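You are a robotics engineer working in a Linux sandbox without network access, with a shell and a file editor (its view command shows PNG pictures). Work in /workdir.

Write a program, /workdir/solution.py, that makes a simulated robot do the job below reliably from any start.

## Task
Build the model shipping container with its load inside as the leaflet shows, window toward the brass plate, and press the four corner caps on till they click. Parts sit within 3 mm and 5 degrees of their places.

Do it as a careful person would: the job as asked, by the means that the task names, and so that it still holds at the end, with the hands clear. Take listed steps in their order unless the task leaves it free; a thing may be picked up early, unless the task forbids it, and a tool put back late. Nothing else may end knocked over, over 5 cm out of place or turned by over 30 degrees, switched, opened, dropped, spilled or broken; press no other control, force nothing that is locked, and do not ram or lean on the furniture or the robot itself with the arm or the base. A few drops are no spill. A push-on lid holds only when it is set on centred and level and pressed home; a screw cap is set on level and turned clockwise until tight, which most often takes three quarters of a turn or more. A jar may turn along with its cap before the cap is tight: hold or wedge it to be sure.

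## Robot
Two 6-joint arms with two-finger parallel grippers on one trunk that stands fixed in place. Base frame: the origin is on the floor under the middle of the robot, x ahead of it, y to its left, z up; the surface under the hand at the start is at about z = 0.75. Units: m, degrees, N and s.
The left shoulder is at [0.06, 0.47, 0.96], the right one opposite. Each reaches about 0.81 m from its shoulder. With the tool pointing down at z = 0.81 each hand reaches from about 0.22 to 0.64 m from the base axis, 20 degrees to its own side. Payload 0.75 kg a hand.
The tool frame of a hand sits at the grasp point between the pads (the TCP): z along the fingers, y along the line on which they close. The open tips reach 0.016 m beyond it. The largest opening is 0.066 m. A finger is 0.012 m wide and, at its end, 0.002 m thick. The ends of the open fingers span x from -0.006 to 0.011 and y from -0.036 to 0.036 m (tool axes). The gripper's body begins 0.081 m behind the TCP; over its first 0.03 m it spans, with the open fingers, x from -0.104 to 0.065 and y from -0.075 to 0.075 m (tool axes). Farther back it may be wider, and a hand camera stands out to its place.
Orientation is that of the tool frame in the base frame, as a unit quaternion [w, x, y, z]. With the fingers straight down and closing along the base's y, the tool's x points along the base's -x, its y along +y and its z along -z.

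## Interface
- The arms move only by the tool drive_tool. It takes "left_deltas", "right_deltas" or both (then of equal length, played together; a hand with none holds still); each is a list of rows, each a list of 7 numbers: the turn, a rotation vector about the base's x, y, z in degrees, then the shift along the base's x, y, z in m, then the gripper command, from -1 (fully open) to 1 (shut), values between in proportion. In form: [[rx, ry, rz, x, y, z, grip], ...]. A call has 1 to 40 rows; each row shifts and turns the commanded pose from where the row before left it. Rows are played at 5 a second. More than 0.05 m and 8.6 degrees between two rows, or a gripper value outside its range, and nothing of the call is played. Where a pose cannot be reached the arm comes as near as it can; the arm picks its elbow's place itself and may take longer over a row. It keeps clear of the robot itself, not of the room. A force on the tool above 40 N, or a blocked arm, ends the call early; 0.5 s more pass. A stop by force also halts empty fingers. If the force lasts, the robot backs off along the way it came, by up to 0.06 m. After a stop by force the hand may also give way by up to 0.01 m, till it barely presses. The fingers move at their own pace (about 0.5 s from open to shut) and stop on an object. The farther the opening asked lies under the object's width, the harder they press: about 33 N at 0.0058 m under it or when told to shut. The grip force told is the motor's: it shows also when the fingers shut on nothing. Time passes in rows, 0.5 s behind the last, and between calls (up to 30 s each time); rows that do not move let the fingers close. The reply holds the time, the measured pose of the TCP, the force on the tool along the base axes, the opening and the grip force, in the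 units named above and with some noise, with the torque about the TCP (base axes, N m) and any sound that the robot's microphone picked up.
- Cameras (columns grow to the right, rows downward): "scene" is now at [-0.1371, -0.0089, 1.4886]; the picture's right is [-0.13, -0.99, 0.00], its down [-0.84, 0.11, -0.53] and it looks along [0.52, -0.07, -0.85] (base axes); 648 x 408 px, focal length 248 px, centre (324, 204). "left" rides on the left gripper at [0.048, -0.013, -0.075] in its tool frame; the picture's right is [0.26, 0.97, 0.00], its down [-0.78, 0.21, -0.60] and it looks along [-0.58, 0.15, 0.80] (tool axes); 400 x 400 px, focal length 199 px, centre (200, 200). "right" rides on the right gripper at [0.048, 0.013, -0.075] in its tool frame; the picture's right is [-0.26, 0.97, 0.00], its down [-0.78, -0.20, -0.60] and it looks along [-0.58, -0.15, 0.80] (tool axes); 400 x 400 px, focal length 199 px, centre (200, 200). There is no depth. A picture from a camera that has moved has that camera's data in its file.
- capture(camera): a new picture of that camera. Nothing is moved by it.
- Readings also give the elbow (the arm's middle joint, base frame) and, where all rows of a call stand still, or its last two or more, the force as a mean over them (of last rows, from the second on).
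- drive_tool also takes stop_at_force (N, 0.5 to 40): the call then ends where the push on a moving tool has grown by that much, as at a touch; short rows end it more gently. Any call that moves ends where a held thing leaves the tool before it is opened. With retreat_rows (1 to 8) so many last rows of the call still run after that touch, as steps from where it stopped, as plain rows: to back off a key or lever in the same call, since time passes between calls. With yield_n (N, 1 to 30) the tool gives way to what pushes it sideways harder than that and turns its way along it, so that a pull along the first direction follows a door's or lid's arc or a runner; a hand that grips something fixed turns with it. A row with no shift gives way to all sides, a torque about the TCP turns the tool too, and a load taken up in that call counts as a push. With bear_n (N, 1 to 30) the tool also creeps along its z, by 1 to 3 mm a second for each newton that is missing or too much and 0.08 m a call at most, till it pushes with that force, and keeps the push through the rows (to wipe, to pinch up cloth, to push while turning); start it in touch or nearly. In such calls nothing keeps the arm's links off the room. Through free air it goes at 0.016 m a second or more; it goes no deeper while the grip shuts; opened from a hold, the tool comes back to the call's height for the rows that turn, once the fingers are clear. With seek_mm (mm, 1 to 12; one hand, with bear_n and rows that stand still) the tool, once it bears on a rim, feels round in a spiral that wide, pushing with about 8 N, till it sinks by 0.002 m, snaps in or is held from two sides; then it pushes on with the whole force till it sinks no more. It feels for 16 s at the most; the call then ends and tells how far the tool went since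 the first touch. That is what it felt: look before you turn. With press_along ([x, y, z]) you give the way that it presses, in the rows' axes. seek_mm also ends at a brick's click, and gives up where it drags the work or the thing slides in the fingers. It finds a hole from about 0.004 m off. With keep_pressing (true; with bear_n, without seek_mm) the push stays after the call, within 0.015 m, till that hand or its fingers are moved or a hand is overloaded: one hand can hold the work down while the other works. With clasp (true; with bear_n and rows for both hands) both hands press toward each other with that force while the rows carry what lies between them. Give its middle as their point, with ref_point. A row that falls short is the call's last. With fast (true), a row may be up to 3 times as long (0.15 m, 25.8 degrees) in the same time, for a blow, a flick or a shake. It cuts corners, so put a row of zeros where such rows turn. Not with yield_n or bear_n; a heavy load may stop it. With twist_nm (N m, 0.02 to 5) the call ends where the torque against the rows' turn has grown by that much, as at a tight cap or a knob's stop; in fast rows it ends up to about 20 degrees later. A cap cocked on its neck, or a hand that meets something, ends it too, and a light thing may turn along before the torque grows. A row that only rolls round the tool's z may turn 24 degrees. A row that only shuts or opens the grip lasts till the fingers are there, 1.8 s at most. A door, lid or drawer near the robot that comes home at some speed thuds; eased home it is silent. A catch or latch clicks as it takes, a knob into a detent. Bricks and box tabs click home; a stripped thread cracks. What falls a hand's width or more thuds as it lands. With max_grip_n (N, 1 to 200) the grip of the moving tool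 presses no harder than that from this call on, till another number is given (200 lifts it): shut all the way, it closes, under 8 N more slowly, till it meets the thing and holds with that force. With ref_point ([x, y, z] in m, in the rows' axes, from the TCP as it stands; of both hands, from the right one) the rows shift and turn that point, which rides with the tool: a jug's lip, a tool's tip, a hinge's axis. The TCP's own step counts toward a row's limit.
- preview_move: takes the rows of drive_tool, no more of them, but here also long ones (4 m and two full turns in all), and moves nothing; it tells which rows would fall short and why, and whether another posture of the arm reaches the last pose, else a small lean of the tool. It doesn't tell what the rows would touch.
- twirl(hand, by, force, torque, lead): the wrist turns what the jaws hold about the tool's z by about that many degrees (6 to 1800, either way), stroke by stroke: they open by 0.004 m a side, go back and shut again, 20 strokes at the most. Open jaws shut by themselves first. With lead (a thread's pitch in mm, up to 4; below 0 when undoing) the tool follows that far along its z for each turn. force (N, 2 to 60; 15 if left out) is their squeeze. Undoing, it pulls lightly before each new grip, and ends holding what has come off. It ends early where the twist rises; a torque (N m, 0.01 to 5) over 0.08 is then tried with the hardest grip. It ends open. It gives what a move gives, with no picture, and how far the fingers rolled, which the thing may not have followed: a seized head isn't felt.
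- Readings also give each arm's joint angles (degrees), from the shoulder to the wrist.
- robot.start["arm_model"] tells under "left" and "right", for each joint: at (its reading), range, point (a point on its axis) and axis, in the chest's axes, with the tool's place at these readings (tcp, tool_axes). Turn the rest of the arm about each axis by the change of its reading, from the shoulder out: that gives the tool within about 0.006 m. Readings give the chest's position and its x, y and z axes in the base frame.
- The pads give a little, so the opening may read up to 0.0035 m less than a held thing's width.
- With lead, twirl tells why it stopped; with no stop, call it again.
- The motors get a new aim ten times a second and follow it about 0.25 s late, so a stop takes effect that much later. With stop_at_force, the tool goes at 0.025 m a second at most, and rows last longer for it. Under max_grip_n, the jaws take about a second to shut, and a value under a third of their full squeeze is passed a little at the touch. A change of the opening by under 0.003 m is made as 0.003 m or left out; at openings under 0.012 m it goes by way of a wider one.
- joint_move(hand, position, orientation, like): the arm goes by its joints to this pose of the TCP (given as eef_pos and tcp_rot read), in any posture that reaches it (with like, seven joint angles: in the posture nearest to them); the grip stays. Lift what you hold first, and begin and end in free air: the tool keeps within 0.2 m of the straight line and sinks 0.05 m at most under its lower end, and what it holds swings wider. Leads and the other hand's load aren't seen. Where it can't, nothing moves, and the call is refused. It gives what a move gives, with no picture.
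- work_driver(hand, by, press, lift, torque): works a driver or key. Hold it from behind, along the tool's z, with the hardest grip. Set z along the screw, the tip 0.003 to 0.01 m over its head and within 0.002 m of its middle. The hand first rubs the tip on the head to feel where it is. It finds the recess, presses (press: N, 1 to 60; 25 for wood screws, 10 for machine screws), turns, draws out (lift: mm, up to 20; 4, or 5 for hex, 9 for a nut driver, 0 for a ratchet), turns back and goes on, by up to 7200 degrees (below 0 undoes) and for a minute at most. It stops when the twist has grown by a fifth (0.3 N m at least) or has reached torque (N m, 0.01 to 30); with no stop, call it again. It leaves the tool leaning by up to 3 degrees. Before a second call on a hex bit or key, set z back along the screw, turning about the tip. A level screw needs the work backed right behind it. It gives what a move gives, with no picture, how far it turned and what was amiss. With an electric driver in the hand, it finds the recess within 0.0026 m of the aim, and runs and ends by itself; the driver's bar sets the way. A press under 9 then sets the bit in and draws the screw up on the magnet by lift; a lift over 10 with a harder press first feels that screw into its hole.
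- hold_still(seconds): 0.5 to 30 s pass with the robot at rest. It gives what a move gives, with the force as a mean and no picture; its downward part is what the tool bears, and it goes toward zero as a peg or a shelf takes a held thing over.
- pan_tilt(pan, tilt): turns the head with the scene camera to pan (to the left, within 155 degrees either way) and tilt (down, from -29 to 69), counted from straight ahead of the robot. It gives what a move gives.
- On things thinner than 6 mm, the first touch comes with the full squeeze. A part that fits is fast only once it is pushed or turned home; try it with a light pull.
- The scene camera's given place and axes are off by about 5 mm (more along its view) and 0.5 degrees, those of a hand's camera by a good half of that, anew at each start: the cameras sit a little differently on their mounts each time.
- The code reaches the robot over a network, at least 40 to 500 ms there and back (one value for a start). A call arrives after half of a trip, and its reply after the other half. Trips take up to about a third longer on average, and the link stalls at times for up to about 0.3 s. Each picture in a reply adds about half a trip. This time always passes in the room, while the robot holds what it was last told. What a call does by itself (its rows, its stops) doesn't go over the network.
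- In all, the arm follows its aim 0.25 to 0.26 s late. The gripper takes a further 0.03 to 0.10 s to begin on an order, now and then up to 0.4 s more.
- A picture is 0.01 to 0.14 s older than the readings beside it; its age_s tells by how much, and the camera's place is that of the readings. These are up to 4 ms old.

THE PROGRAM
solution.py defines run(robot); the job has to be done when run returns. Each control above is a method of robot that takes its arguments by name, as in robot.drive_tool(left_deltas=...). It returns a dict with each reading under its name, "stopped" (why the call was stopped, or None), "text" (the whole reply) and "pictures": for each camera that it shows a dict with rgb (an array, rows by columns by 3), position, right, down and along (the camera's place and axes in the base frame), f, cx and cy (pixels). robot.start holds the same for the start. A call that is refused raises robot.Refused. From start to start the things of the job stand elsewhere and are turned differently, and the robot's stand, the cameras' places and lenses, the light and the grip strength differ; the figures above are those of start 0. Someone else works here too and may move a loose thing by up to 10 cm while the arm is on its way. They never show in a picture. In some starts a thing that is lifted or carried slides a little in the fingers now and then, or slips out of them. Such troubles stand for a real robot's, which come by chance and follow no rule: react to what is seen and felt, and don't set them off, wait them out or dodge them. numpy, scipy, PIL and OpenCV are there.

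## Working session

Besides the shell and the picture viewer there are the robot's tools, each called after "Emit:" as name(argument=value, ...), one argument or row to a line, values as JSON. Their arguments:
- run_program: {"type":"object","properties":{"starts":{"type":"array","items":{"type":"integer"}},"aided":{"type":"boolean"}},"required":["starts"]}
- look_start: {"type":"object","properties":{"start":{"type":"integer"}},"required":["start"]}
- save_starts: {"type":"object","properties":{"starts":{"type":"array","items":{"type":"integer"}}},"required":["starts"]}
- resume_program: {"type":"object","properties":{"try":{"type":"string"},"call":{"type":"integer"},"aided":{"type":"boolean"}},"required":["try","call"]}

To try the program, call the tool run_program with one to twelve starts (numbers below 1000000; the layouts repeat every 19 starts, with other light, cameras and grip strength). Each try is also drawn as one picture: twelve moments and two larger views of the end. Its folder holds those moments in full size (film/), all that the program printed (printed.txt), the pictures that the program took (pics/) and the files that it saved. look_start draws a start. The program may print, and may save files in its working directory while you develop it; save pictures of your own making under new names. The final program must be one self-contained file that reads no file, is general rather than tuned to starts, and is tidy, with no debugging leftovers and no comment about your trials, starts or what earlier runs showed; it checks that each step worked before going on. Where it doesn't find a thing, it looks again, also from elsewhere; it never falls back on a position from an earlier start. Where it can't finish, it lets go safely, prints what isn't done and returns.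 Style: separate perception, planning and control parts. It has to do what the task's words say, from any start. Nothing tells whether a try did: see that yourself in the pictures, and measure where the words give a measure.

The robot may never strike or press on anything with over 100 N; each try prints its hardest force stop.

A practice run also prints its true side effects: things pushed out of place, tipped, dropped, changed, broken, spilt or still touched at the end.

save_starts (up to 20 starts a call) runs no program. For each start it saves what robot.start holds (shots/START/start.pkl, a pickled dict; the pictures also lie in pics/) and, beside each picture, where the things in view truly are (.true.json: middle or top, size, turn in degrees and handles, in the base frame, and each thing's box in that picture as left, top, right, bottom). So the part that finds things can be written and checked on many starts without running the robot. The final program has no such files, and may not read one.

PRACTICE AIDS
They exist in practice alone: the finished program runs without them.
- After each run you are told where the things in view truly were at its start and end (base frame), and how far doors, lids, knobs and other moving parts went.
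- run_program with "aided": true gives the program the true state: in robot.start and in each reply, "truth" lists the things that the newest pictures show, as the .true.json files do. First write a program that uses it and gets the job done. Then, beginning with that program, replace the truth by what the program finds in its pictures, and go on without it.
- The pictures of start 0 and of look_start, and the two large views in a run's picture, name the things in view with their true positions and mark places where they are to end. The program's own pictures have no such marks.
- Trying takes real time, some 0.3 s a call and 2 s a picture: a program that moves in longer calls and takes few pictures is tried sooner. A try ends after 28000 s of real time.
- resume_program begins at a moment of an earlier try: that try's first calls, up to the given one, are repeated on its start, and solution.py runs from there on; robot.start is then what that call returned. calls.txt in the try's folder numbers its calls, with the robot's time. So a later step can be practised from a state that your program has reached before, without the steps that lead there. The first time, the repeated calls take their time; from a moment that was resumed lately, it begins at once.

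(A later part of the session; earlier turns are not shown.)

```bash
cd /workdir; cat src/50_picture.py src/55_search.py src/60_sight.py
```

```text
# ======================================================================================
# Perception: pictures
# ======================================================================================

def convex_hides(corners, eye, points, margin):
    """Whether the hull of the corners, grown by the margin, lies between the eye and each point."""
    planes = ConvexHull(corners).equations
    height, slope = planes[:, :3] @ eye + planes[:, 3] - margin, (points - eye) @ planes[:, :3].T
    crossing = -height / np.where(np.abs(slope) < 1e-12, 1e-12, slope)
    enter = np.where(slope < 0, crossing, 0).max(1)
    return np.where(slope >= 0, crossing, 1).min(1).clip(max=1) > np.maximum(enter, 0)


def shrunk(image, size):
    return cv2.erode(image, np.ones((size, size), np.uint8), borderValue=0)


class Picture:
    """One picture with the frame of its camera, its edges and its colours."""

    # For each colour: the middle and the spread of log(red/green), log(blue/green) and log(brightness),
    # all counted from those of the table top.
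    COLOURS = {
        "table": ((0, 0.03, 0), (0.05, 0.08, 0.55)),
        "wood": ((0.19, -0.25, -0.2), (0.05, 0.1, 0.5)),
        "plinth": ((0.17, -0.05, -0.8), (0.15, 0.15, 0.45)),
        "green": ((-0.75, -0.4, -0.5), (0.3, 0.2, 0.8)),
        "red": ((1.15, 0, -0.2), (0.3, 0.18, 0.7)),
        "orange": ((0.7, -0.7, 0.05), (0.2, 0.35, 0.3)),
        "blue": ((-0.28, 0.55, -0.7), (0.25, 0.17, 0.8)),
        "sky": ((-0.16, 0.25, 0), (0.09, 0.07, 0.45)),
        "white": ((0.01, 0.11, 0.1), (0.04, 0.045, 0.35)),
        "ivory": ((0.09, 0.03, -0.1), (0.045, 0.06, 0.45)),
        "yellow": ((0.22, -1.2, -0.1), (0.12, 0.45, 0.8)),
    }

    def __init__(self, data, camera, hand=None):
        self.rgb, self.camera, self.hand = np.asarray(data["rgb"], np.uint8), camera, hand
        self.focal, self.centre = data["f"], np.array([data["cx"], data["cy"]]) - 0.55
        self.size = np.array(self.rgb.shape[1::-1])
        self.fingers, self.cache, self.white, self.mount = [], {}, None, np.eye(4)
        self.pose, self.free = camera.pose, shrunk(np.ones(self.rgb.shape[:2], np.uint8), 7)
        if hand:
            self.joints, self.opening = hand.parent.joints, hand.opening
            self.mask_fingers()

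    def mask_fingers(self):
        """Marks what the fingers hide, anew whenever the camera's mount is known better."""
        if self.hand and norm(self.mount[:3, 3] - self.camera.local[:3, 3]) > 0.5 * MM:
            self.mount, self.cache = self.camera.local, {}
            self.fingers = [apply(inverse(self.mount), corners) for corners in finger_corners(self.opening)]
            free = np.ones(self.rgb.shape[:2], np.uint8)
            for corners in self.fingers:
                cv2.fillConvexPoly(free, cv2.convexHull(np.int32(self.pixels(corners).clip(-9000, 9000))), 0)
            self.free = shrunk(free, 7)

    def pixels(self, seen):
        """The pixels of points given in the camera's frame."""
        return self.focal * seen[..., :2] / np.maximum(seen[..., 2:], 2 * MM) + self.centre

    def project(self, points):
        return self.pixels(apply(inverse(self.pose), points))

    def covers(self, middles, radius):
        """Whether balls of that radius reach into the picture, near enough to be made out."""
        seen = apply(inverse(self.pose), middles)
        inside = (np.abs(seen[:, :2]) < seen[:, 2:] * self.size / 2 / self.focal + radius).all(1)
        return inside & (norm(seen, 1) < (0.45 + radius if self.hand else 2))

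    def lookup(self, image, points):
        """An image's values at the pixels of these points of the base frame, and whether each is in view."""
        column, row = np.int32(self.project(points) + 0.5).clip(0, self.size - 1).T
        return image[row, column], self.free[row, column]

    def shows(self, points):
        return self.covers(points, 0) * self.lookup(self.free, points)[1].astype(float)

    def cached(self, key, make):
        """An image that is made once and kept in whole hundredths."""
        if key not in self.cache:
            self.cache[key] = np.int8(np.rint(100 * make()).clip(-127, 127))
        return self.cache[key]

    @functools.lru_cache(maxsize=2)
    def smooth(self):
        return cv2.GaussianBlur(np.float32(self.rgb) / 255, (0, 0), 0.6)

    @functools.lru_cache(maxsize=2)
    def tints(self):
        logs = np.log(self.smooth() + 0.02)
        return np.dstack([logs[..., 0] - logs[..., 1], logs[..., 2] - logs[..., 1],
                          np.maximum(np.maximum(logs[..., 0], logs[..., 1]), logs[..., 2])])

    def table_tint(self):
        """The tint of the table top: the commonest pale colour where the table should be."""
        grid = np.mgrid[0.28:0.62:0.008, -0.45:0.45:0.008, TABLE:TABLE + 1].reshape(3, -1).T
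        tints, seen = self.lookup(self.tints(), grid)
        tints = tints[(seen > 0) & (np.abs(tints[:, :2] + 0.08) < 0.25).all(1) & (tints[:, 2] > -1.3)]
        if len(tints) < 60:
            return None
        near = cKDTree(tints[:, :2]).query_ball_point(tints[::5, :2], 0.03)
        return np.median(tints[max(near, key=len)], 0)

    def colour(self, name):
        """How well each pixel fits the colour, from 0 to 100."""
        def make():
            middle, width = np.float32(self.COLOURS[name])
            away = ((self.tints() - np.float32(self.white + middle)) / width) ** 2 @ np.float32([1, 1, 1]) / 3
            return 1 / (1 + away * away * away)
        return self.cached(name, make)

    def ridges(self, blur):
        """Thin edges as doubled directions, so that both senses of an edge add up, blurred by so many pixels."""
        def thin():
            image = np.sqrt(self.smooth())
            dx, dy = cv2.Sobel(image, -1, 1, 0) / 8, cv2.Sobel(image, -1, 0, 1) / 8
            field = np.dstack([(dy * dy - dx * dx).sum(2), -2 * (dx * dy).sum(2)])
            power = norm(field, 2) + 1e-9
            crest = power / cv2.dilate(power, np.ones((3, 3), np.uint8))
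            return field * (crest * self.free / (power + 0.02 ** 2))[..., None]

        def blurred():
            return cv2.GaussianBlur(np.float32(self.cached("thin", thin)), (0, 0), blur) * (0.5 + blur) / 100
        return self.cached(blur, blurred)

    def profiles(self, pixels, normals, reach):
        """The contrast across edges, in half pixels out to the reach on either side."""
        steps = np.arange(-reach - 1, reach + 1.1, 0.5)
        across = pixels[:, None] + steps[:, None] * normals[:, None]
        colours = 0
        for along in (-1.5, 0, 1.5):
            spots = np.float32(across + along * normals[:, None, ::-1] * (1, -1))
            colours = colours + cv2.remap(self.smooth(), spots, None, cv2.INTER_CUBIC) / 3
        return steps[1:-1], norm(colours[:, 2:] - colours[:, :-2], 2), colours.mean((1, 2))


class Trace:
    """The visible edge points of a thing in a picture, and how far from them the picture's edges lie."""

    def __init__(self, picture, thing, others):
        self.picture, self.thing = picture, thing
        place, shape = thing.pose, thing.shape
        eye = apply(inverse(place), picture.pose[:3, 3])
        pixel = max(norm(eye - shape.middle) - shape.radius / 2, 0.05) / picture.focal
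        marks, pieces = shape.edges(eye, int(np.clip(round(4 * pixel / shape.STEP), 1, 8)))
        self.points, self.tangents, self.pieces = marks[:, 0], marks[:, 1], pieces
        self.locate()
        self.keep((self.seen[:, 2] > 0.02) & (self.length > 0.2)
                  & (np.abs(self.pixels - picture.size / 2) < picture.size / 2 - 6).all(1))
        self.keep(~shape.hides(eye, self.points))
        for corners in picture.fingers:
            margin = 0.3 * MM if thing.parent is picture.hand else 1.5 * MM
            self.keep(~convex_hides(corners, np.zeros(3), self.seen, margin))
        for other in others:
            if other is not thing and len(self.points):
                back = inverse(other.pose) @ place
                there, points = apply(back, eye), apply(back, self.points)
                if self.passes(there - other.shape.middle, points - there, other.shape.radius):
                    self.keep(~other.solid.hides(there, points, -0.5 * MM))
        self.crowded = np.zeros(len(self.points))
        self.fit, self.pixel = 0.0, pixel

    @staticmethod
    def passes(start, rays, radius):
        share = (-(rays @ start) / (rays ** 2).sum(1)).clip(0, 1)
        return (norm(start + share[:, None] * rays, 1) < radius + 2 * MM).any()

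    def keep(self, chosen):
        for name in ("points", "tangents", "pieces", "seen", "pixels", "normals", "length", "rows"):
            setattr(self, name, getattr(self, name)[chosen])

    def locate(self):
        """Projects the points, and works out how a twist of the thing moves them across their edges."""
        view = inverse(self.picture.pose) @ self.thing.pose
        self.seen = apply(view, self.points)
        depth = np.maximum(self.seen[:, 2:], 2 * MM)
        slopes, along = self.seen[:, :2] / depth, self.tangents @ view[:3, :3].T
        along = along[:, :2] - slopes * along[:, 2:]
        self.length = norm(along, 1) + 1e-9
        self.pixels = self.picture.pixels(self.seen)
        self.normals = along[:, ::-1] * (-1, 1) / self.length[:, None]
        pull = np.c_[self.normals, -(self.normals * slopes).sum(1)] @ view[:3, :3] * self.picture.focal / depth
        self.rows = np.c_[np.cross(self.points, pull), pull]

    def match(self, reach):
        """The offset to the best edge within reach of each point, and how clear that edge is."""
        steps, contrast, level = self.picture.profiles(self.pixels, self.normals, reach)
        clear = contrast / (0.02 + 0.06 * level[:, None])
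        peak = (contrast[:, 1:-1] >= contrast[:, :-2]) & (contrast[:, 1:-1] > contrast[:, 2:])
        merit = peak * np.minimum(clear[:, 1:-1], 2) * np.exp(-1.4 * (steps[1:-1] / reach) ** 2)
        best, each = merit.argmax(1) + 1, np.arange(len(merit))
        before, top, after = (contrast[each, best + shift] for shift in (-1, 0, 1))
        offsets = steps[best] + 0.25 * np.clip((after - before) / np.maximum(2 * top - before - after, 1e-9), -1, 1)
        return offsets, peak.any(1) * np.clip(1.5 * clear[each, best] - 0.5, 0, 1)

    def measure(self, reach):
        """The information on the thing's twist, and the pull on it. Points of one piece share an error."""
        self.locate()
        self.offsets, self.clarity = self.match(reach)
        self.fit = np.mean(self.clarity * (np.abs(self.offsets) < 0.8 + 0.3 * MM / self.pixel))
        weights = self.clarity / (1 + (self.offsets / (0.3 * reach)) ** 2) ** 2 / 0.4 ** 2
        members = self.pieces == np.unique(self.pieces)[:, None]
        shared = 0.2 ** 2 + (0.12 * MM / self.pixel) ** 2 + 0.8 ** 2 * (members @ self.crowded) / members.sum(1)
        totals = (members * weights) @ np.c_[self.rows, self.offsets]
        both = self.rows.T @ (weights[:, None] * np.c_[self.rows, self.offsets])
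        both -= totals[:, :6].T @ (totals / (members @ weights + 1 / shared)[:, None])
        return self.thing, both[:, :6], both[:, 6]


def mark_crowded(traces):
    """Marks points that have a parallel edge so near that the two blur together."""
    pixels, normals = (np.vstack([getattr(trace, name) for trace in traces]) for name in ("pixels", "normals"))
    first, second = cKDTree(pixels).query_pairs(4.0, output_type="ndarray").T
    gap = np.abs(((pixels[first] - pixels[second]) * normals[first]).sum(1))
    near = (np.abs((normals[first] * normals[second]).sum(1)) > 0.95) & (gap > 0.5) & (gap < 2.8)
    crowded = np.zeros(len(pixels))
    crowded[first[near]] = crowded[second[near]] = 1
    for trace, part in zip(traces, np.split(crowded, np.cumsum([len(trace.points) for trace in traces]))):
        trace.crowded = part


# ======================================================================================
# Perception: searching pictures for the pose of a thing
# ======================================================================================

RANDOM = np.random.default_rng(1)


def judge(picture, kind, poses, blur, count):
    """For each pose, sums of evidence and of weight: edges, colour inside, colour just outside."""
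    marks, outline_only = kind.sketches[count]
    points, tangents, first, second = np.float32(marks).transpose(1, 0, 2)
    views = np.float32(inverse(picture.pose) @ poses)
    turns, shifts = views[:, :3, :3].transpose(1, 0, 2).reshape(-1, 3), views[:, :3, 3].T[..., None]
    eyes = -np.einsum("nij,ni->nj", views[:, :3, :3], views[:, :3, 3])
    width, height = picture.size

    def land(local):
        x, y, z = (turns @ np.float32(local).T).reshape(3, len(poses), -1) + shifts
        near = 1 / np.maximum(z, 0.01)
        x, y = x * near, y * near
        column = (x * picture.focal + float(picture.centre[0] + 0.5)).clip(0, width - 1).astype(np.int32)
        row = (y * picture.focal + float(picture.centre[1] + 0.5)).clip(0, height - 1).astype(np.int32)
        index = row * int(width) + column
        return x, y, near, index, picture.free.take(index) * (z > 0.02)

    fronts = [eyes @ normals.T > (points * normals).sum(1) for normals in (first, second)]
    outline = fronts[0] ^ fronts[1]
    x, y, near, index, free = land(points)
    dx, dy, dz = (turns @ tangents.T).reshape(3, len(poses), -1)
    dx, dy = dx - x * dz, dy - y * dz
    length = np.sqrt(dx * dx + dy * dy) + 1e-6
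    weight = (outline | (fronts[0] & ~outline_only)) * free * near
    field = picture.ridges(blur).reshape(-1, 2).take(index, 0).astype(np.float32)
    sums = [(weight * (field[..., 0] * (dx * dx - dy * dy) + 2 * field[..., 1] * dx * dy) / length).sum(1) / count,
            (weight * length).sum(1) / count]
    colour = picture.colour(kind.colour)
    for local, chosen in ((kind.filling, 1), (points[::2] + 3 * MM * (first + second)[::2], outline[:, ::2])):
        _, _, near, index, free = land(local)
        weight = chosen * free * near / len(local)
        sums += [(weight * colour.take(index)).sum(1), weight.sum(1)]
    return np.array(sums)


def merit(pictures, kind, poses, blur, count=60):
    """How well each pose of a thing explains the pictures."""
    sums, middles = np.zeros((6, len(poses))), poses[:, :3] @ np.r_[kind.shape.middle, 1]
    for picture in pictures:
        shown = np.flatnonzero(picture.covers(middles, kind.shape.radius))
        for first in range(0, len(shown), 1500):
            chosen = shown[first:first + 1500]
            sums[:, chosen] += judge(picture, kind, poses[chosen], blur, count)
    edges, inside, outside = sums[::2] / 100 / (sums[1::2] + [[0.4], [0.6], [0.2]])
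    return edges + 0.5 * inside - (0 if kind is PALLET else 0.35) * outside


def nudged(start, twists):
    steps = np.tile(np.eye(4), (len(twists), 1, 1))
    steps[:, :3, :3], steps[:, :3, 3] = Rotation.from_rotvec(twists[:, :3]).as_matrix(), twists[:, 3:]
    return start @ steps


def anneal(pictures, kind, start, root, blur, count):
    """The best pose near the start and its merit; root @ root.T is the covariance of the twist to it.

    The steps are measured in pixels and shrink together with the blur of the edges.
    """
    points = kind.sketches[60][0][:, 0]
    probes = nudged(start, np.vstack([np.zeros(6), 0.01 * root.T]))
    moves = []
    for picture in pictures:
        pixels = np.array([picture.project(apply(probe, points)) for probe in probes])
        shown = picture.lookup(picture.free, apply(start, points))[1] > 0
        moves.append((pixels[1:, shown] - pixels[0, shown]).reshape(6, -1) / 0.01)
    moves = np.hstack(moves)
    squares, directions = np.linalg.eigh(moves @ moves.T / max(moves.shape[1], 1))
    best, steps = np.zeros((1, 6)), np.eye(6)
    levels = [level for level in (6, 4, 2.5) if level <= blur] + [1.6, 1.6, 1, 1, 1]
    for number, level in enumerate(levels):
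        noise = RANDOM.standard_normal((count * (1 if number else 3), 6)) @ steps.T
        tries = np.vstack([best, best[np.arange(len(noise)) % len(best)] + noise])
        merits = merit(pictures, kind, nudged(start, tries @ root.T), level, 60 if level > 3 else 200)
        order = np.argsort(0.003 * (tries ** 2).sum(1) - merits)
        best, left = tries[order[:max(3, count // (10 + 3 * number))]], len(levels) - number
        steps = directions / np.sqrt(4 + squares.clip(0) / (level * min(0.5, 0.1 * left)) ** 2)
    return nudge(start, root @ best[0]), merits[order[0]]


def root_of(cov):
    values, vectors = np.linalg.eigh(cov)
    return vectors * np.sqrt(values.clip(0))


def about_middle(kind, sigmas):
    """A root of the covariance for turns about a thing's middle rather than its origin."""
    return adjoint(pose(kind.shape.middle)) @ np.diag(sigmas)


class Sight:
    """Brings pictures into the belief."""

    GOOD = 0.45

    def __init__(self, belief):
        self.belief, self.whites, self.bar = belief, {}, self.GOOD

    @contextlib.contextmanager
    def being_strict(self):
        self.bar = 0.62
        yield
        self.bar = self.GOOD

    def picture(self, data, hand=None):
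        if hand:
            camera = hand.camera
        else:
            camera = self.belief.enter(Frame(None, camera_pose(data)), spread(0.6, 0.6, 5, 8))
        picture = Picture(data, camera, hand)
        tints = self.whites.setdefault(hand, [])
        if len(tints) < 5 and picture.table_tint() is not None:
            tints.append(picture.table_tint())
        picture.white = np.median(tints, 0) if tints else np.array([-0.05, -0.15, -0.5])
        return picture

    def place(self, picture):
        """Brings the pose of an earlier picture up to date with what is known of the arm."""
        hand = picture.hand
        picture.mask_fingers()
        picture.pose = hand.parent.pose_at(picture.joints) @ hand.camera.local if hand else picture.camera.pose

    def refine(self, thing, pictures):
        """Fits one thing to these pictures. Gives the share of its visible edges that they show."""
        traces = [self.observe(picture, [thing]).get(thing) for picture in pictures]
        fits, sizes = np.array([(0, 3)] + [(trace.fit, len(trace.points)) for trace in traces if trace]).T
        return fits @ sizes / sizes.sum()

    def traces(self, picture, things):
        picture.pose = picture.camera.pose
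        near = [thing for thing in things if picture.covers(thing.middle[None], thing.shape.radius)[0]]
        bodies = self.belief.bodies(picture.hand)
        traces = [Trace(picture, thing, bodies) for thing in near]
        traces = [trace for trace in traces if len(trace.points) >= 6]
        if traces:
            mark_crowded(traces)
        return traces

    def blur_of(self, trace):
        """By how many pixels the trace may be off."""
        doubt = self.belief.doubt(trace.thing, trace.picture.camera)
        return np.sqrt(np.percentile(((trace.rows @ doubt) * trace.rows).sum(1), 85))

    def absorb(self, picture, things, hints=()):
        """Updates the belief by those of the things that fit the picture. Gives the traces of all."""
        belief, traces = self.belief, []
        saved = belief.cov.copy(), [member.state() for member in belief.members]

        def measure(step):
            picture.pose = picture.camera.pose
            if step == 0:
                traces[:] = self.traces(picture, things)
            return [trace.measure((3.0, 2.5, 2.0, 1.5, 1.5)[step]) for trace in traces]

        belief.update(picture.camera, measure, 5, hints)
        picture.pose = picture.camera.pose
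        poor = [trace for trace in traces if trace.fit < self.bar]
        if poor or not traces:
            belief.cov = saved[0]
            for member, state in zip(belief.members, saved[1]):
                member.correct(state, np.zeros(member.slot.stop - member.slot.start))
            rest = [trace.thing for trace in traces if trace not in poor]
            return poor + (self.absorb(picture, rest, [hint for hint in hints if hint[0] in rest]) if rest else [])
        return traces

    def seek(self, trace):
        """Searches as far around a thing as it is in doubt, then absorbs it."""
        thing, picture, blur = trace.thing, trace.picture, self.blur_of(trace)
        root = root_of(self.belief.doubt(thing, picture.camera))
        place, _ = anneal([picture], thing.kind, thing.pose, 1.2 * root, blur / 1.5, 150 if blur < 6 else 500)
        return self.absorb(picture, [thing], [(thing, twist_between(thing.pose, place))])

    def has_moved(self, picture, thing, sigmas, axes):
        """Whether the picture is explained better if the thing has moved by about that much."""
        doubt, root = self.belief.doubt(thing, picture.camera), adjoint(inverse(thing.pose) @ axes) * sigmas
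        _, near = anneal([picture], thing.kind, thing.pose, root_of(doubt), 2.5, 80)
        _, far = anneal([picture], thing.kind, thing.pose, root_of(doubt + root @ root.T), 6, 300)
        note("moved?", thing.kind.name, near, far)
        return far > near + 0.06

    def observe(self, picture, things=None):
        """Absorbs a picture. Gives the trace of each thing that should show in it."""
        hand, done = picture.hand, {}
        picture.mask_fingers()
        if hand:
            now = hand.parent.joints, hand.opening
            self.belief.read(hand, picture.joints, picture.opening)
        left = list(self.belief.things if things is None else things)
        while left:
            traces = self.traces(picture, left)
            sure = [trace.thing for trace in traces if self.blur_of(trace) < 1.5]
            if not traces:
                break
            largest = max(traces, key=lambda trace: len(trace.points) * trace.thing.shape.radius)
            taken = sure if largest.thing in sure else [largest.thing]
            done.update({trace.thing: trace for trace in
                         (self.absorb(picture, sure) if largest.thing in sure else self.seek(largest))})
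            left = [trace.thing for trace in traces if trace.thing not in taken]
        picture.pose = picture.camera.pose
        if hand:
            self.belief.read(hand, *now)
        return done


def camera_pose(data):
    axes = np.array([data["right"], data["down"], data["along"]], float).T
    return pose(data["position"], Rotation.from_matrix(axes).as_matrix())
```

```bash
cd /workdir; cat src/65_find.py src/70_space.py
```

```text
# ======================================================================================
# Perception: finding the things
# ======================================================================================

def flat_poses(spots, yaws):
    """Level poses at each of the spots with each of the yaws."""
    poses = np.tile(np.eye(4), (len(spots), len(yaws), 1, 1))
    poses[:, :, :3, :3], poses[:, :, :3, 3] = about(2, np.asarray(yaws, float)), np.asarray(spots)[:, None]
    return poses.reshape(-1, 4, 4)


def ground(belief, points):
    """The height of the table or board under each point."""
    heights = np.full(len(points), TABLE)
    for board in belief.all(BOARD):
        heights[(np.abs(apply(inverse(board.pose), points)[:, :2]) < BOARD.shape.high[:2]).all(1)] = BOARD_TOP
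    return heights


def overlap(kind, place, other):
    """Which share of a thing at that place would lie inside the other thing."""
    return np.mean(other.solid.distance(apply(inverse(other.pose) @ place, kind.bulk)) < (other.kind in PARTS) * 1.5 * MM)


class Finder:
    """Searches whole pictures for things that are not yet known."""

    AREA = np.mgrid[0.18:0.72:0.005, -0.66:0.62:0.005, TABLE:TABLE + 1].reshape(3, -1).T

    def __init__(self, sight):
        self.sight, self.belief = sight, sight.belief

    def votes(self, pictures, colour, points, radius):
        """How much the pictures show that colour at each point, where no known thing explains it."""
        total, weights = np.zeros(len(points)), np.full(len(points), 0.3)
        for picture in pictures:
            shown = np.flatnonzero(picture.covers(points, 0))
            values, seen = picture.lookup(picture.colour(colour), points[shown])
            claimed = np.zeros_like(picture.free)
            for thing in self.belief.things:
                if thing.kind in PARTS and picture.covers(thing.middle[None], radius)[0]:
                    outline = cv2.convexHull(np.int32(picture.project(apply(thing.pose, thing.shape.corners))))
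                    cv2.fillConvexPoly(claimed, outline.clip(-9000, 9000), 1)
            weight = seen * (1 - picture.lookup(claimed, points[shown])[0])
            weight = weight / norm(points[shown] - picture.pose[:3, 3], 1)
            total[shown] += weight * values / 100
            weights[shown] += weight
        return total / weights

    def outline_table(self, pictures):
        """Takes the table to be the hull of the largest pale patch at its height."""
        rows = len(np.unique(self.AREA[:, 0]))
        pale = np.uint8(self.votes(pictures, "table", self.AREA, 0) > 0.55).reshape(rows, -1)
        labels = cv2.connectedComponents(cv2.morphologyEx(pale, cv2.MORPH_OPEN, np.ones((3, 3))))[1].ravel()
        if labels.any():
            patch = self.AREA[labels == np.bincount(labels)[1:].argmax() + 1]
            boards = [apply(board.pose, BOARD.shape.corners) for board in self.belief.all(BOARD)]
            self.belief.table_sides = ConvexHull(np.vstack([patch] + boards)[:, :2]).equations

    def plinth(self, picture):
        """The likeliest pose of the plinth in a picture, but for a half turn."""
        spots = np.mgrid[0.26:0.7:0.008, -0.34:0.29:0.008, TABLE:TABLE + 1].reshape(3, -1).T
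        poses, blur = flat_poses(spots, np.arange(0, 180, 6) * DEG), 6 if picture.hand else 2.5
        merits, tries = merit([picture], PLINTH, poses, blur), []
        for _ in range(4):
            start = poses[merits.argmax()]
            tries.append(anneal([picture], PLINTH, start, np.diag(spread(0, 3, 5, 0)), blur, 100))
            merits[norm(poses[:, :3, 3] - start[:3, 3], 1) < 15 * MM] = -1
        note("plinth", *[np.r_[worth, place[:2, 3], yaw_of(place) / DEG] for place, worth in tries])
        return max(tries, key=lambda item: item[1])[0]

    def wood_middle(self, scene, centre, side):
        """The middle of the wood that shows on one side of the centre."""
        ahead, aside, _ = (self.AREA - centre).T
        points = self.AREA[(np.abs(ahead) < 0.2) & (0.08 < aside * side) & (aside * side < 0.5)]
        weights = self.votes([scene], "wood", points, 0) ** 2 + 1e-3
        return weights @ points / weights.sum()

    def guesses(self, pictures, kind, area, count):
        """The likeliest resting poses within the area, well apart from each other."""
        spots, poses, radius = np.c_[area[:, :2], ground(self.belief, area)], [], kind.shape.radius
        if kind in WALLS:
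            spots[:, 2] = RACK_FLOOR
        if kind is BOARD:
            spots[:, 2] = TABLE
        for stance in kind.stances:
            cue = apply(stance, Z * kind.cue[1])
            votes = self.votes(pictures, kind.cue[0], spots + cue, radius)
            period = np.pi if stance[2, 2] ** 2 < 0.5 else 2 * np.pi / kind.folds if kind.folds else 1e-3
            yaws = np.linspace(0, period, int(period * min(radius, 0.12) / (7 * MM)) + 1, endpoint=False)
            poses.append(flat_poses(spots[votes > min(0.45, 0.7 * votes.max())], yaws) @ stance)
        poses = np.vstack(poses)
        merits, middles, found = merit(pictures, kind, poses, 2.5), poses[:, :3] @ np.r_[kind.shape.middle, 1], []
        while len(found) < count and len(poses) and merits.max() > 0.2:
            best = merits.argmax()
            clash = any(overlap(kind, poses[best], other) > 0.3 for other in self.belief.things)
            found += [] if clash else [poses[best]]
            merits[norm(middles - middles[best], 1) < (8 * MM if clash else min(0.6 * radius, 20 * MM))] = 0
        return found

    def leanings(self, kind, place):
        """The pose, and one that leans on a board's edge if it lies across one."""
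        middle = apply(place, kind.shape.middle)
        for board in self.belief.all(BOARD):
            local = apply(inverse(board.pose), middle)[:2]
            beyond = np.abs(local) - BOARD.shape.high[:2]
            if -8 * MM < beyond.max() < kind.shape.radius < 50 * MM:
                outward = board.pose[:3, beyond.argmax()] * np.sign(local[beyond.argmax()])
                lifted = np.r_[middle[:2], TABLE + 8 * MM + kind.height / 2]
                return [place, pose(lifted, rot(np.cross(Z, outward) * 21 * DEG)) @ shifted(place, -middle)]
        return [place]

    def best_pictures(self, pictures, kind, place, count):
        points = apply(place, kind.sketches[60][0][:, 0])
        worth = [picture.shows(points).sum() / norm(place[:3, 3] - picture.pose[:3, 3]) for picture in pictures]
        return [pictures[index] for index in np.argsort(worth)[::-1][:count] if worth[index] > 0]

    def find(self, pictures, kind, wanted, area=AREA):
        """Adds up to so many things of that kind to the belief, and gives them."""
        for picture in pictures:
            self.sight.place(picture)
        level = kind in (BOARD, PLINTH)
        root = about_middle(kind, spread(0, 2, 6, 0) if level else spread(*(1, 2, 4, 1) if kind in WALLS else (10, 5, 4, 3)))
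        tries, found = [], []
        for guess in self.guesses(pictures, kind, area, wanted + 3):
            chosen = self.best_pictures(pictures, kind, guess, 8 if kind.shape.radius > 0.1 else 4)
            tries += [anneal(chosen, kind, start, root, 4, 50)[0] for start in self.leanings(kind, guess) if chosen]
        merits = merit(pictures, kind, np.array(tries).reshape(-1, 4, 4), 1.6, 200)
        for index in np.argsort(-merits):
            place = tries[index]
            if len(found) < wanted and all(overlap(kind, place, other) < 0.3 for other in self.belief.things):
                thing = self.belief.add(kind, place, spread(0.03, 1, 3, 0.3) if level else spread(2, 2, 1.5, 1.5))
                fit = self.sight.refine(thing, self.best_pictures(pictures, kind, place, 6))
                note("found", kind.name, merits[index], fit, thing.middle)
                if fit > 0.3 and merits[index] > max(0.45, 1.05 - fit):
                    self.settle(thing, pictures)
                    found.append(thing)
                else:
                    self.belief.remove(thing)
        return found

    def settle(self, thing, pictures):
        """Uses that a thing which is nearly level on the table or a board must rest flat on it."""
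        kind = thing.kind
        if kind in (BOARD, PLINTH):
            return
        if kind is CAP and self.hole_on_top(thing, pictures):
            self.belief.put(thing, None, thing.pose @ pose(Z * kind.height, rot(Y * np.pi)), spread(2, 2, 1, 1))
        place = thing.pose
        if not kind.folds and abs(place[2, 2]) < 0.7:
            place = place @ turn(Z * np.arctan2(-place[2, 1], -place[2, 0]))
            self.belief.put(thing, None, place, spread(2, 2, 1, 1))
        upward = place[:3, np.abs(place[2, :3]).argmax()]
        matrix = turn_onto(upward * np.sign(upward[2]), Z) @ place[:3, :3]
        floor = RACK_FLOOR if kind in WALLS else ground(self.belief, thing.middle[None])[0]
        flat = shifted(kind.resting(matrix.round(9)), np.r_[thing.middle[:2], floor])
        if norm(twist_between(place, flat)[:3]) < (6 if kind is not CAP else 12) * DEG and abs(flat[2, 3] - place[2, 3]) < 4 * MM:
            self.belief.pin(thing, flat, spread(1.5 if kind in WALLS else 0.1, 1000, 1000, 0.3))

    @staticmethod
    def hole_on_top(cap, pictures):
        """Whether the dark spot of a cap's hole shows on the end that is taken for its top."""
        evidence = 0
        ring = np.array([rot(Z * angle)[:, 0] for angle in np.arange(6) * np.pi / 3])
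        for picture in pictures:
            eye = apply(inverse(cap.pose), picture.pose[:3, 3])
            sign, end = (1, CAP.height * Z) if eye[2] > 0 else (-1, 0 * Z)
            points = apply(cap.pose, end + np.vstack([0 * Z, ring * MM, ring * 5.5 * MM]))
            reds, seen = picture.lookup(picture.smooth()[..., 0], points)
            if seen.all() and picture.hand:
                evidence += sign * (0.75 - reds[:7].min() / np.median(reds[7:])) * (eye[2] / (eye @ eye)) ** 4
        return evidence > 0

    @staticmethod
    def brass_side(plinth, picture):
        """How strongly a picture says that the brass plate is on the plinth's +y side rather than its -y side."""
        evidence = 0
        for side in -1, 1:
            face = np.array([(x, 66 * side, 6.6) for x in (-30, -15, 0, 15, 30, -115, -100, -85, 85, 100, 115)]) * MM
            sight = apply(inverse(plinth.pose), picture.pose[:3, 3]) - face[2]
            tints, seen = picture.lookup(picture.tints(), apply(plinth.pose, face))
            pixels = 12 * MM * picture.focal * side * sight[1] / (sight @ sight)
            if pixels > 1.5 and seen[:5].sum() > 2 and seen[5:].sum() > 2:
                yellow = tints[:, 0] - tints[:, 1]
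                contrast = np.median(yellow[:5][seen[:5] > 0]) - np.median(yellow[5:][seen[5:] > 0])
                evidence += side * np.clip(contrast - 0.3, -0.3, 0.6) * min(pixels, 5)
        return evidence


# ======================================================================================
# Planning: free space and paths
# ======================================================================================

DOWN = np.diag([-1.0, 1.0, -1.0])
STAND = Fixture(Shape([block(250, 700, 830, 925, -70, 0)]), np.eye(4))
UNSEEN = Fixture(Shape([block(300, 700, 0, 130, 480, 0)]), pose(Z * TABLE))
LEAFLET = Shape([block(60, 220, 0, 250, 280, 0)])


def hand_balls(hand, opening):
    """Balls (middle and radius) that fill the fingers and, with some room to spare, the gripper."""
    side, balls = hand.parent.chain.side, []
    for z in (15, 11, 6, 0, -7, -15, -25, -36, -48, -62):
        low, high, thickness = (np.interp(-z, -FINGER[:, 0], FINGER[:, column]) for column in (1, 2, 3))
        radius = thickness / 2
        balls += [(x, sign * (opening / 2 / MM + radius), z, radius)
                  for x in np.linspace(low + 0.8 * radius, high - 0.8 * radius, 3) for sign in (-1, 1)]
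    balls += [(2, y, -97, 25) for y in np.linspace(-58, 58, 7)]
    balls += [(0, 0, z, 45) for z in (-135, -175, -215)]
    balls += [(55, -15 * side, -84, 19), (45, 0, -105, 24), (-45, 0, -115, 24)]
    balls += [ball for sign in (-1, 1) for ball in ((-80, 8 * sign, -108, 27), (-96, 15 * sign, -93, 13))]
    return np.array(balls) * MM


def load_balls(thing):
    """Balls that fill a held thing's box, in the tool's frame."""
    low, high = thing.shape.low, thing.shape.high
    radius = np.clip((high - low).min() / 2, 6 * MM, 10 * MM)
    axes = [np.linspace(a + min(radius, (b - a) / 2) * 0.7, b - min(radius, (b - a) / 2) * 0.7,
                        int((b - a) / (1.8 * radius)) + 2) for a, b in zip(low, high)]
    points = apply(thing.local, np.array(list(itertools.product(*axes))))
    return np.c_[points, np.full(len(points), radius)]


def strain(joints, slack=0):
    """A cost that grows as joints near their limits or the arm is stretched; infinite beyond the slack."""
    room = (np.minimum(joints - JOINT_RANGE[0], JOINT_RANGE[1] - joints) + slack) / DEG
    cost = (np.maximum(1 - room / 14, 0) ** 2).sum(-1) + 1.5 * np.maximum(1 - room[..., 2] / 26, 0) ** 2
    return np.where((room > 0).all(-1), cost, np.inf)


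class Space:
    """Where a hand can go. On longer ways it stays above the tallest thing, since one may have been moved."""

    FAR = 30 * MM
    TALLEST = 135 * MM

    def __init__(self, belief):
        self.belief, self.zones = belief, [STAND]

    def gaps(self, tools, balls, skip=(), hand=None):
        """For each tool pose, how near the balls come to anything, up to FAR; given a hand, to the other arm too."""
        points = np.einsum("nij,bj->nbi", tools[:, :3, :3], balls[:, :3]) + tools[:, None, :3, 3]
        gaps = np.minimum(points[..., 2] - balls[:, 3] - TABLE, self.FAR)
        extent = (norm(balls[:, :3], 1) + balls[:, 3]).max() + self.FAR
        for body in self.belief.bodies(hand) + self.zones:
            if body in skip or (hand and body is self.belief.held(hand)):
                continue
            back, solid = inverse(body.pose), body.solid
            near = np.flatnonzero(norm(apply(back, tools[:, :3, 3]) - solid.middle, 1) < solid.radius + extent)
            local = apply(back, points[near])
            rows, columns = np.nonzero(np.maximum(solid.low - local, local - solid.high).max(2) - balls[:, 3] < gaps[near])
            gaps[near[rows], columns] = np.minimum(gaps[near[rows], columns],
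                                                   solid.distance(local[rows, columns]) - balls[columns, 3])
        return gaps.min(1)

    def balls(self, hand):
        loads = [load_balls(thing) for thing in self.belief.things if thing.parent is hand]
        return np.vstack([hand_balls(hand, hand.opening)] + loads)

    @staticmethod
    def raised(hand, joints, rise):
        """The joints with the tool so much higher, drawn in toward the shoulder as far as that needs."""
        tool = shifted(hand.pose_at(joints), Z * rise)
        inward = unit((hand.parent.chain.shoulder - tool[:3, 3]) * (1, 1, 0))
        options = hand.joints_for(np.array([shifted(tool, inward * step) for step in np.arange(0, 0.15, 0.005)]))
        return options[np.argmax(options[:, 2] >= min(joints[2], 36 * DEG))]

    def route(self, hand, goal):
        """Joint angles between which the arm can go straight from where it is to the goal."""
        start, balls = hand.parent.joints, self.balls(hand)
        ends = np.array([hand.pose_at(joints) for joints in (start, goal)])
        heights, best = ends[:, 2, 3], (-np.inf, None)
        safe = TABLE + self.TALLEST - (ends[:, 2, :3] @ balls[:, :3].T - balls[:, 3]).min()
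        lowest = max(heights.min(), safe if norm((ends[1] - ends[0])[:2, 3]) > 40 * MM else 0)
        for level in np.unique([lowest, *(max(lowest, heights.max()) + np.array([0, 25, 50, 80, 120, 160]) * MM)]):
            lifts = [self.raised(hand, joints, level - height) if level > height + 5 * MM else joints
                     for joints, height in zip((start, goal), heights)]
            stops = np.array([start, *lifts, goal])
            path = np.vstack([np.linspace(a, b, int(np.abs(b - a) @ (50, 50, 40, 20, 20, 10)) + 2)
                              for a, b in zip(stops, stops[1:])])
            tools = np.array([hand.pose_at(joints) for joints in path])
            gaps = self.gaps(tools, balls, hand=hand)
            gone = np.r_[0, np.cumsum(norm(np.diff(tools[:, :3, 3], axis=0), 1))]
            needed = np.minimum(np.minimum(gaps[0] + 0.15 * gone, gaps[-1] + 0.15 * (gone[-1] - gone)), 20 * MM)
            spare = (gaps - needed).min() if np.isfinite(strain(stops[1:], 4 * DEG)).all() else -np.inf
            best = max(best, (spare, stops[1:]), key=lambda item: item[0])
            if spare > -2 * MM:
                break
        if best[0] < -12 * MM:
            raise Trouble("the way is not free")
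        return best[1]


class Viewer:
    """Chooses where to hold a hand's camera."""

    def __init__(self, space):
        self.space, self.belief = space, space.belief
        tilts = [np.eye(3)] + [rot(rot(Z * angle)[:, 0] * tilt * DEG)
                               for tilt in (20, 38, 55) for angle in np.arange(8) * np.pi / 4]
        self.turns = np.array([pose(matrix=tilt @ rot(Z * angle) @ DOWN)
                               for tilt in tilts for angle in np.arange(12) * np.pi / 6])

    def choose(self, sample, target, points, distances, earlier=(), facing=None, near=None):
        """The joints that best show the points, with the target at one of the distances ahead of the fingers.

        The sample is a picture of the hand's camera. A view is worth less the more it is like an earlier
        picture, the less it looks along the direction given as facing, and the farther the joints are from
        those given as near, or else from where they are.
        """
        hand = sample.hand
        tools = np.vstack([pose(target) @ self.turns @ pose((0.29 * distance - 26 * MM, 0, -distance))
                           for distance in distances])
        joints = hand.joints_for(tools)
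        away = np.abs(joints - hand.parent.joints) @ (1, 1, 1, 0.7, 0.7, 0.5) if near is None else np.abs(joints - near) @ (0, 0, 0, 2, 0, 3)
        costs = 0.15 * strain(joints) + 0.1 * away
        apart = (tools - self.belief.other(hand).pose)[:, 1] @ (0, 0, -WRIST_TO_TOOL, 1) * hand.parent.chain.side
        tools, joints, costs = (values[np.isfinite(costs) & (apart > 0.12)] for values in (tools, joints, costs))
        cameras = tools @ hand.camera.local
        rays = points - cameras[:, None, :3, 3]
        pixels = np.int32(sample.pixels(np.einsum("nji,npj->npi", cameras[:, :3, :3], rays))).clip(0, sample.size - 1)
        lengths = norm(rays, 2)
        worth = shrunk(sample.free, 15)[pixels[..., 1], pixels[..., 0]] * np.minimum(1, (0.1 + min(distances)) / lengths)
        if facing is not None:
            worth = worth * (0.25 + np.abs(rays @ facing) / lengths)
        for picture in earlier:
            before = points - picture.pose[:3, 3]
            alike = np.exp(((rays * before).sum(2) / lengths / norm(before, 1) - 1) / 0.12)
            worth = worth * (1 - picture.shows(points) * (0.35 + 0.5 * alike))
        order = np.argsort(costs - worth.mean(1) / worth.mean(1).max(initial=1e-6))[:300]
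        order = order[self.space.gaps(tools[order], self.space.balls(hand), hand=hand) > 28 * MM][:25]
        if not len(order):
            raise Trouble("there is no place to look from")
        for body in self.belief.bodies(hand):
            back = inverse(body.pose)
            if norm(apply(back, target) - body.shape.middle) < 0.2 + body.shape.radius:
                for index in order:
                    worth[index] *= ~body.solid.hides(apply(back, cameras[index, :3, 3]), apply(back, points), -1.5 * MM)
        worth = worth[order].mean(1)
        return joints[order[np.argmin(costs[order] - worth / max(worth.max(), 1e-6))]]
```

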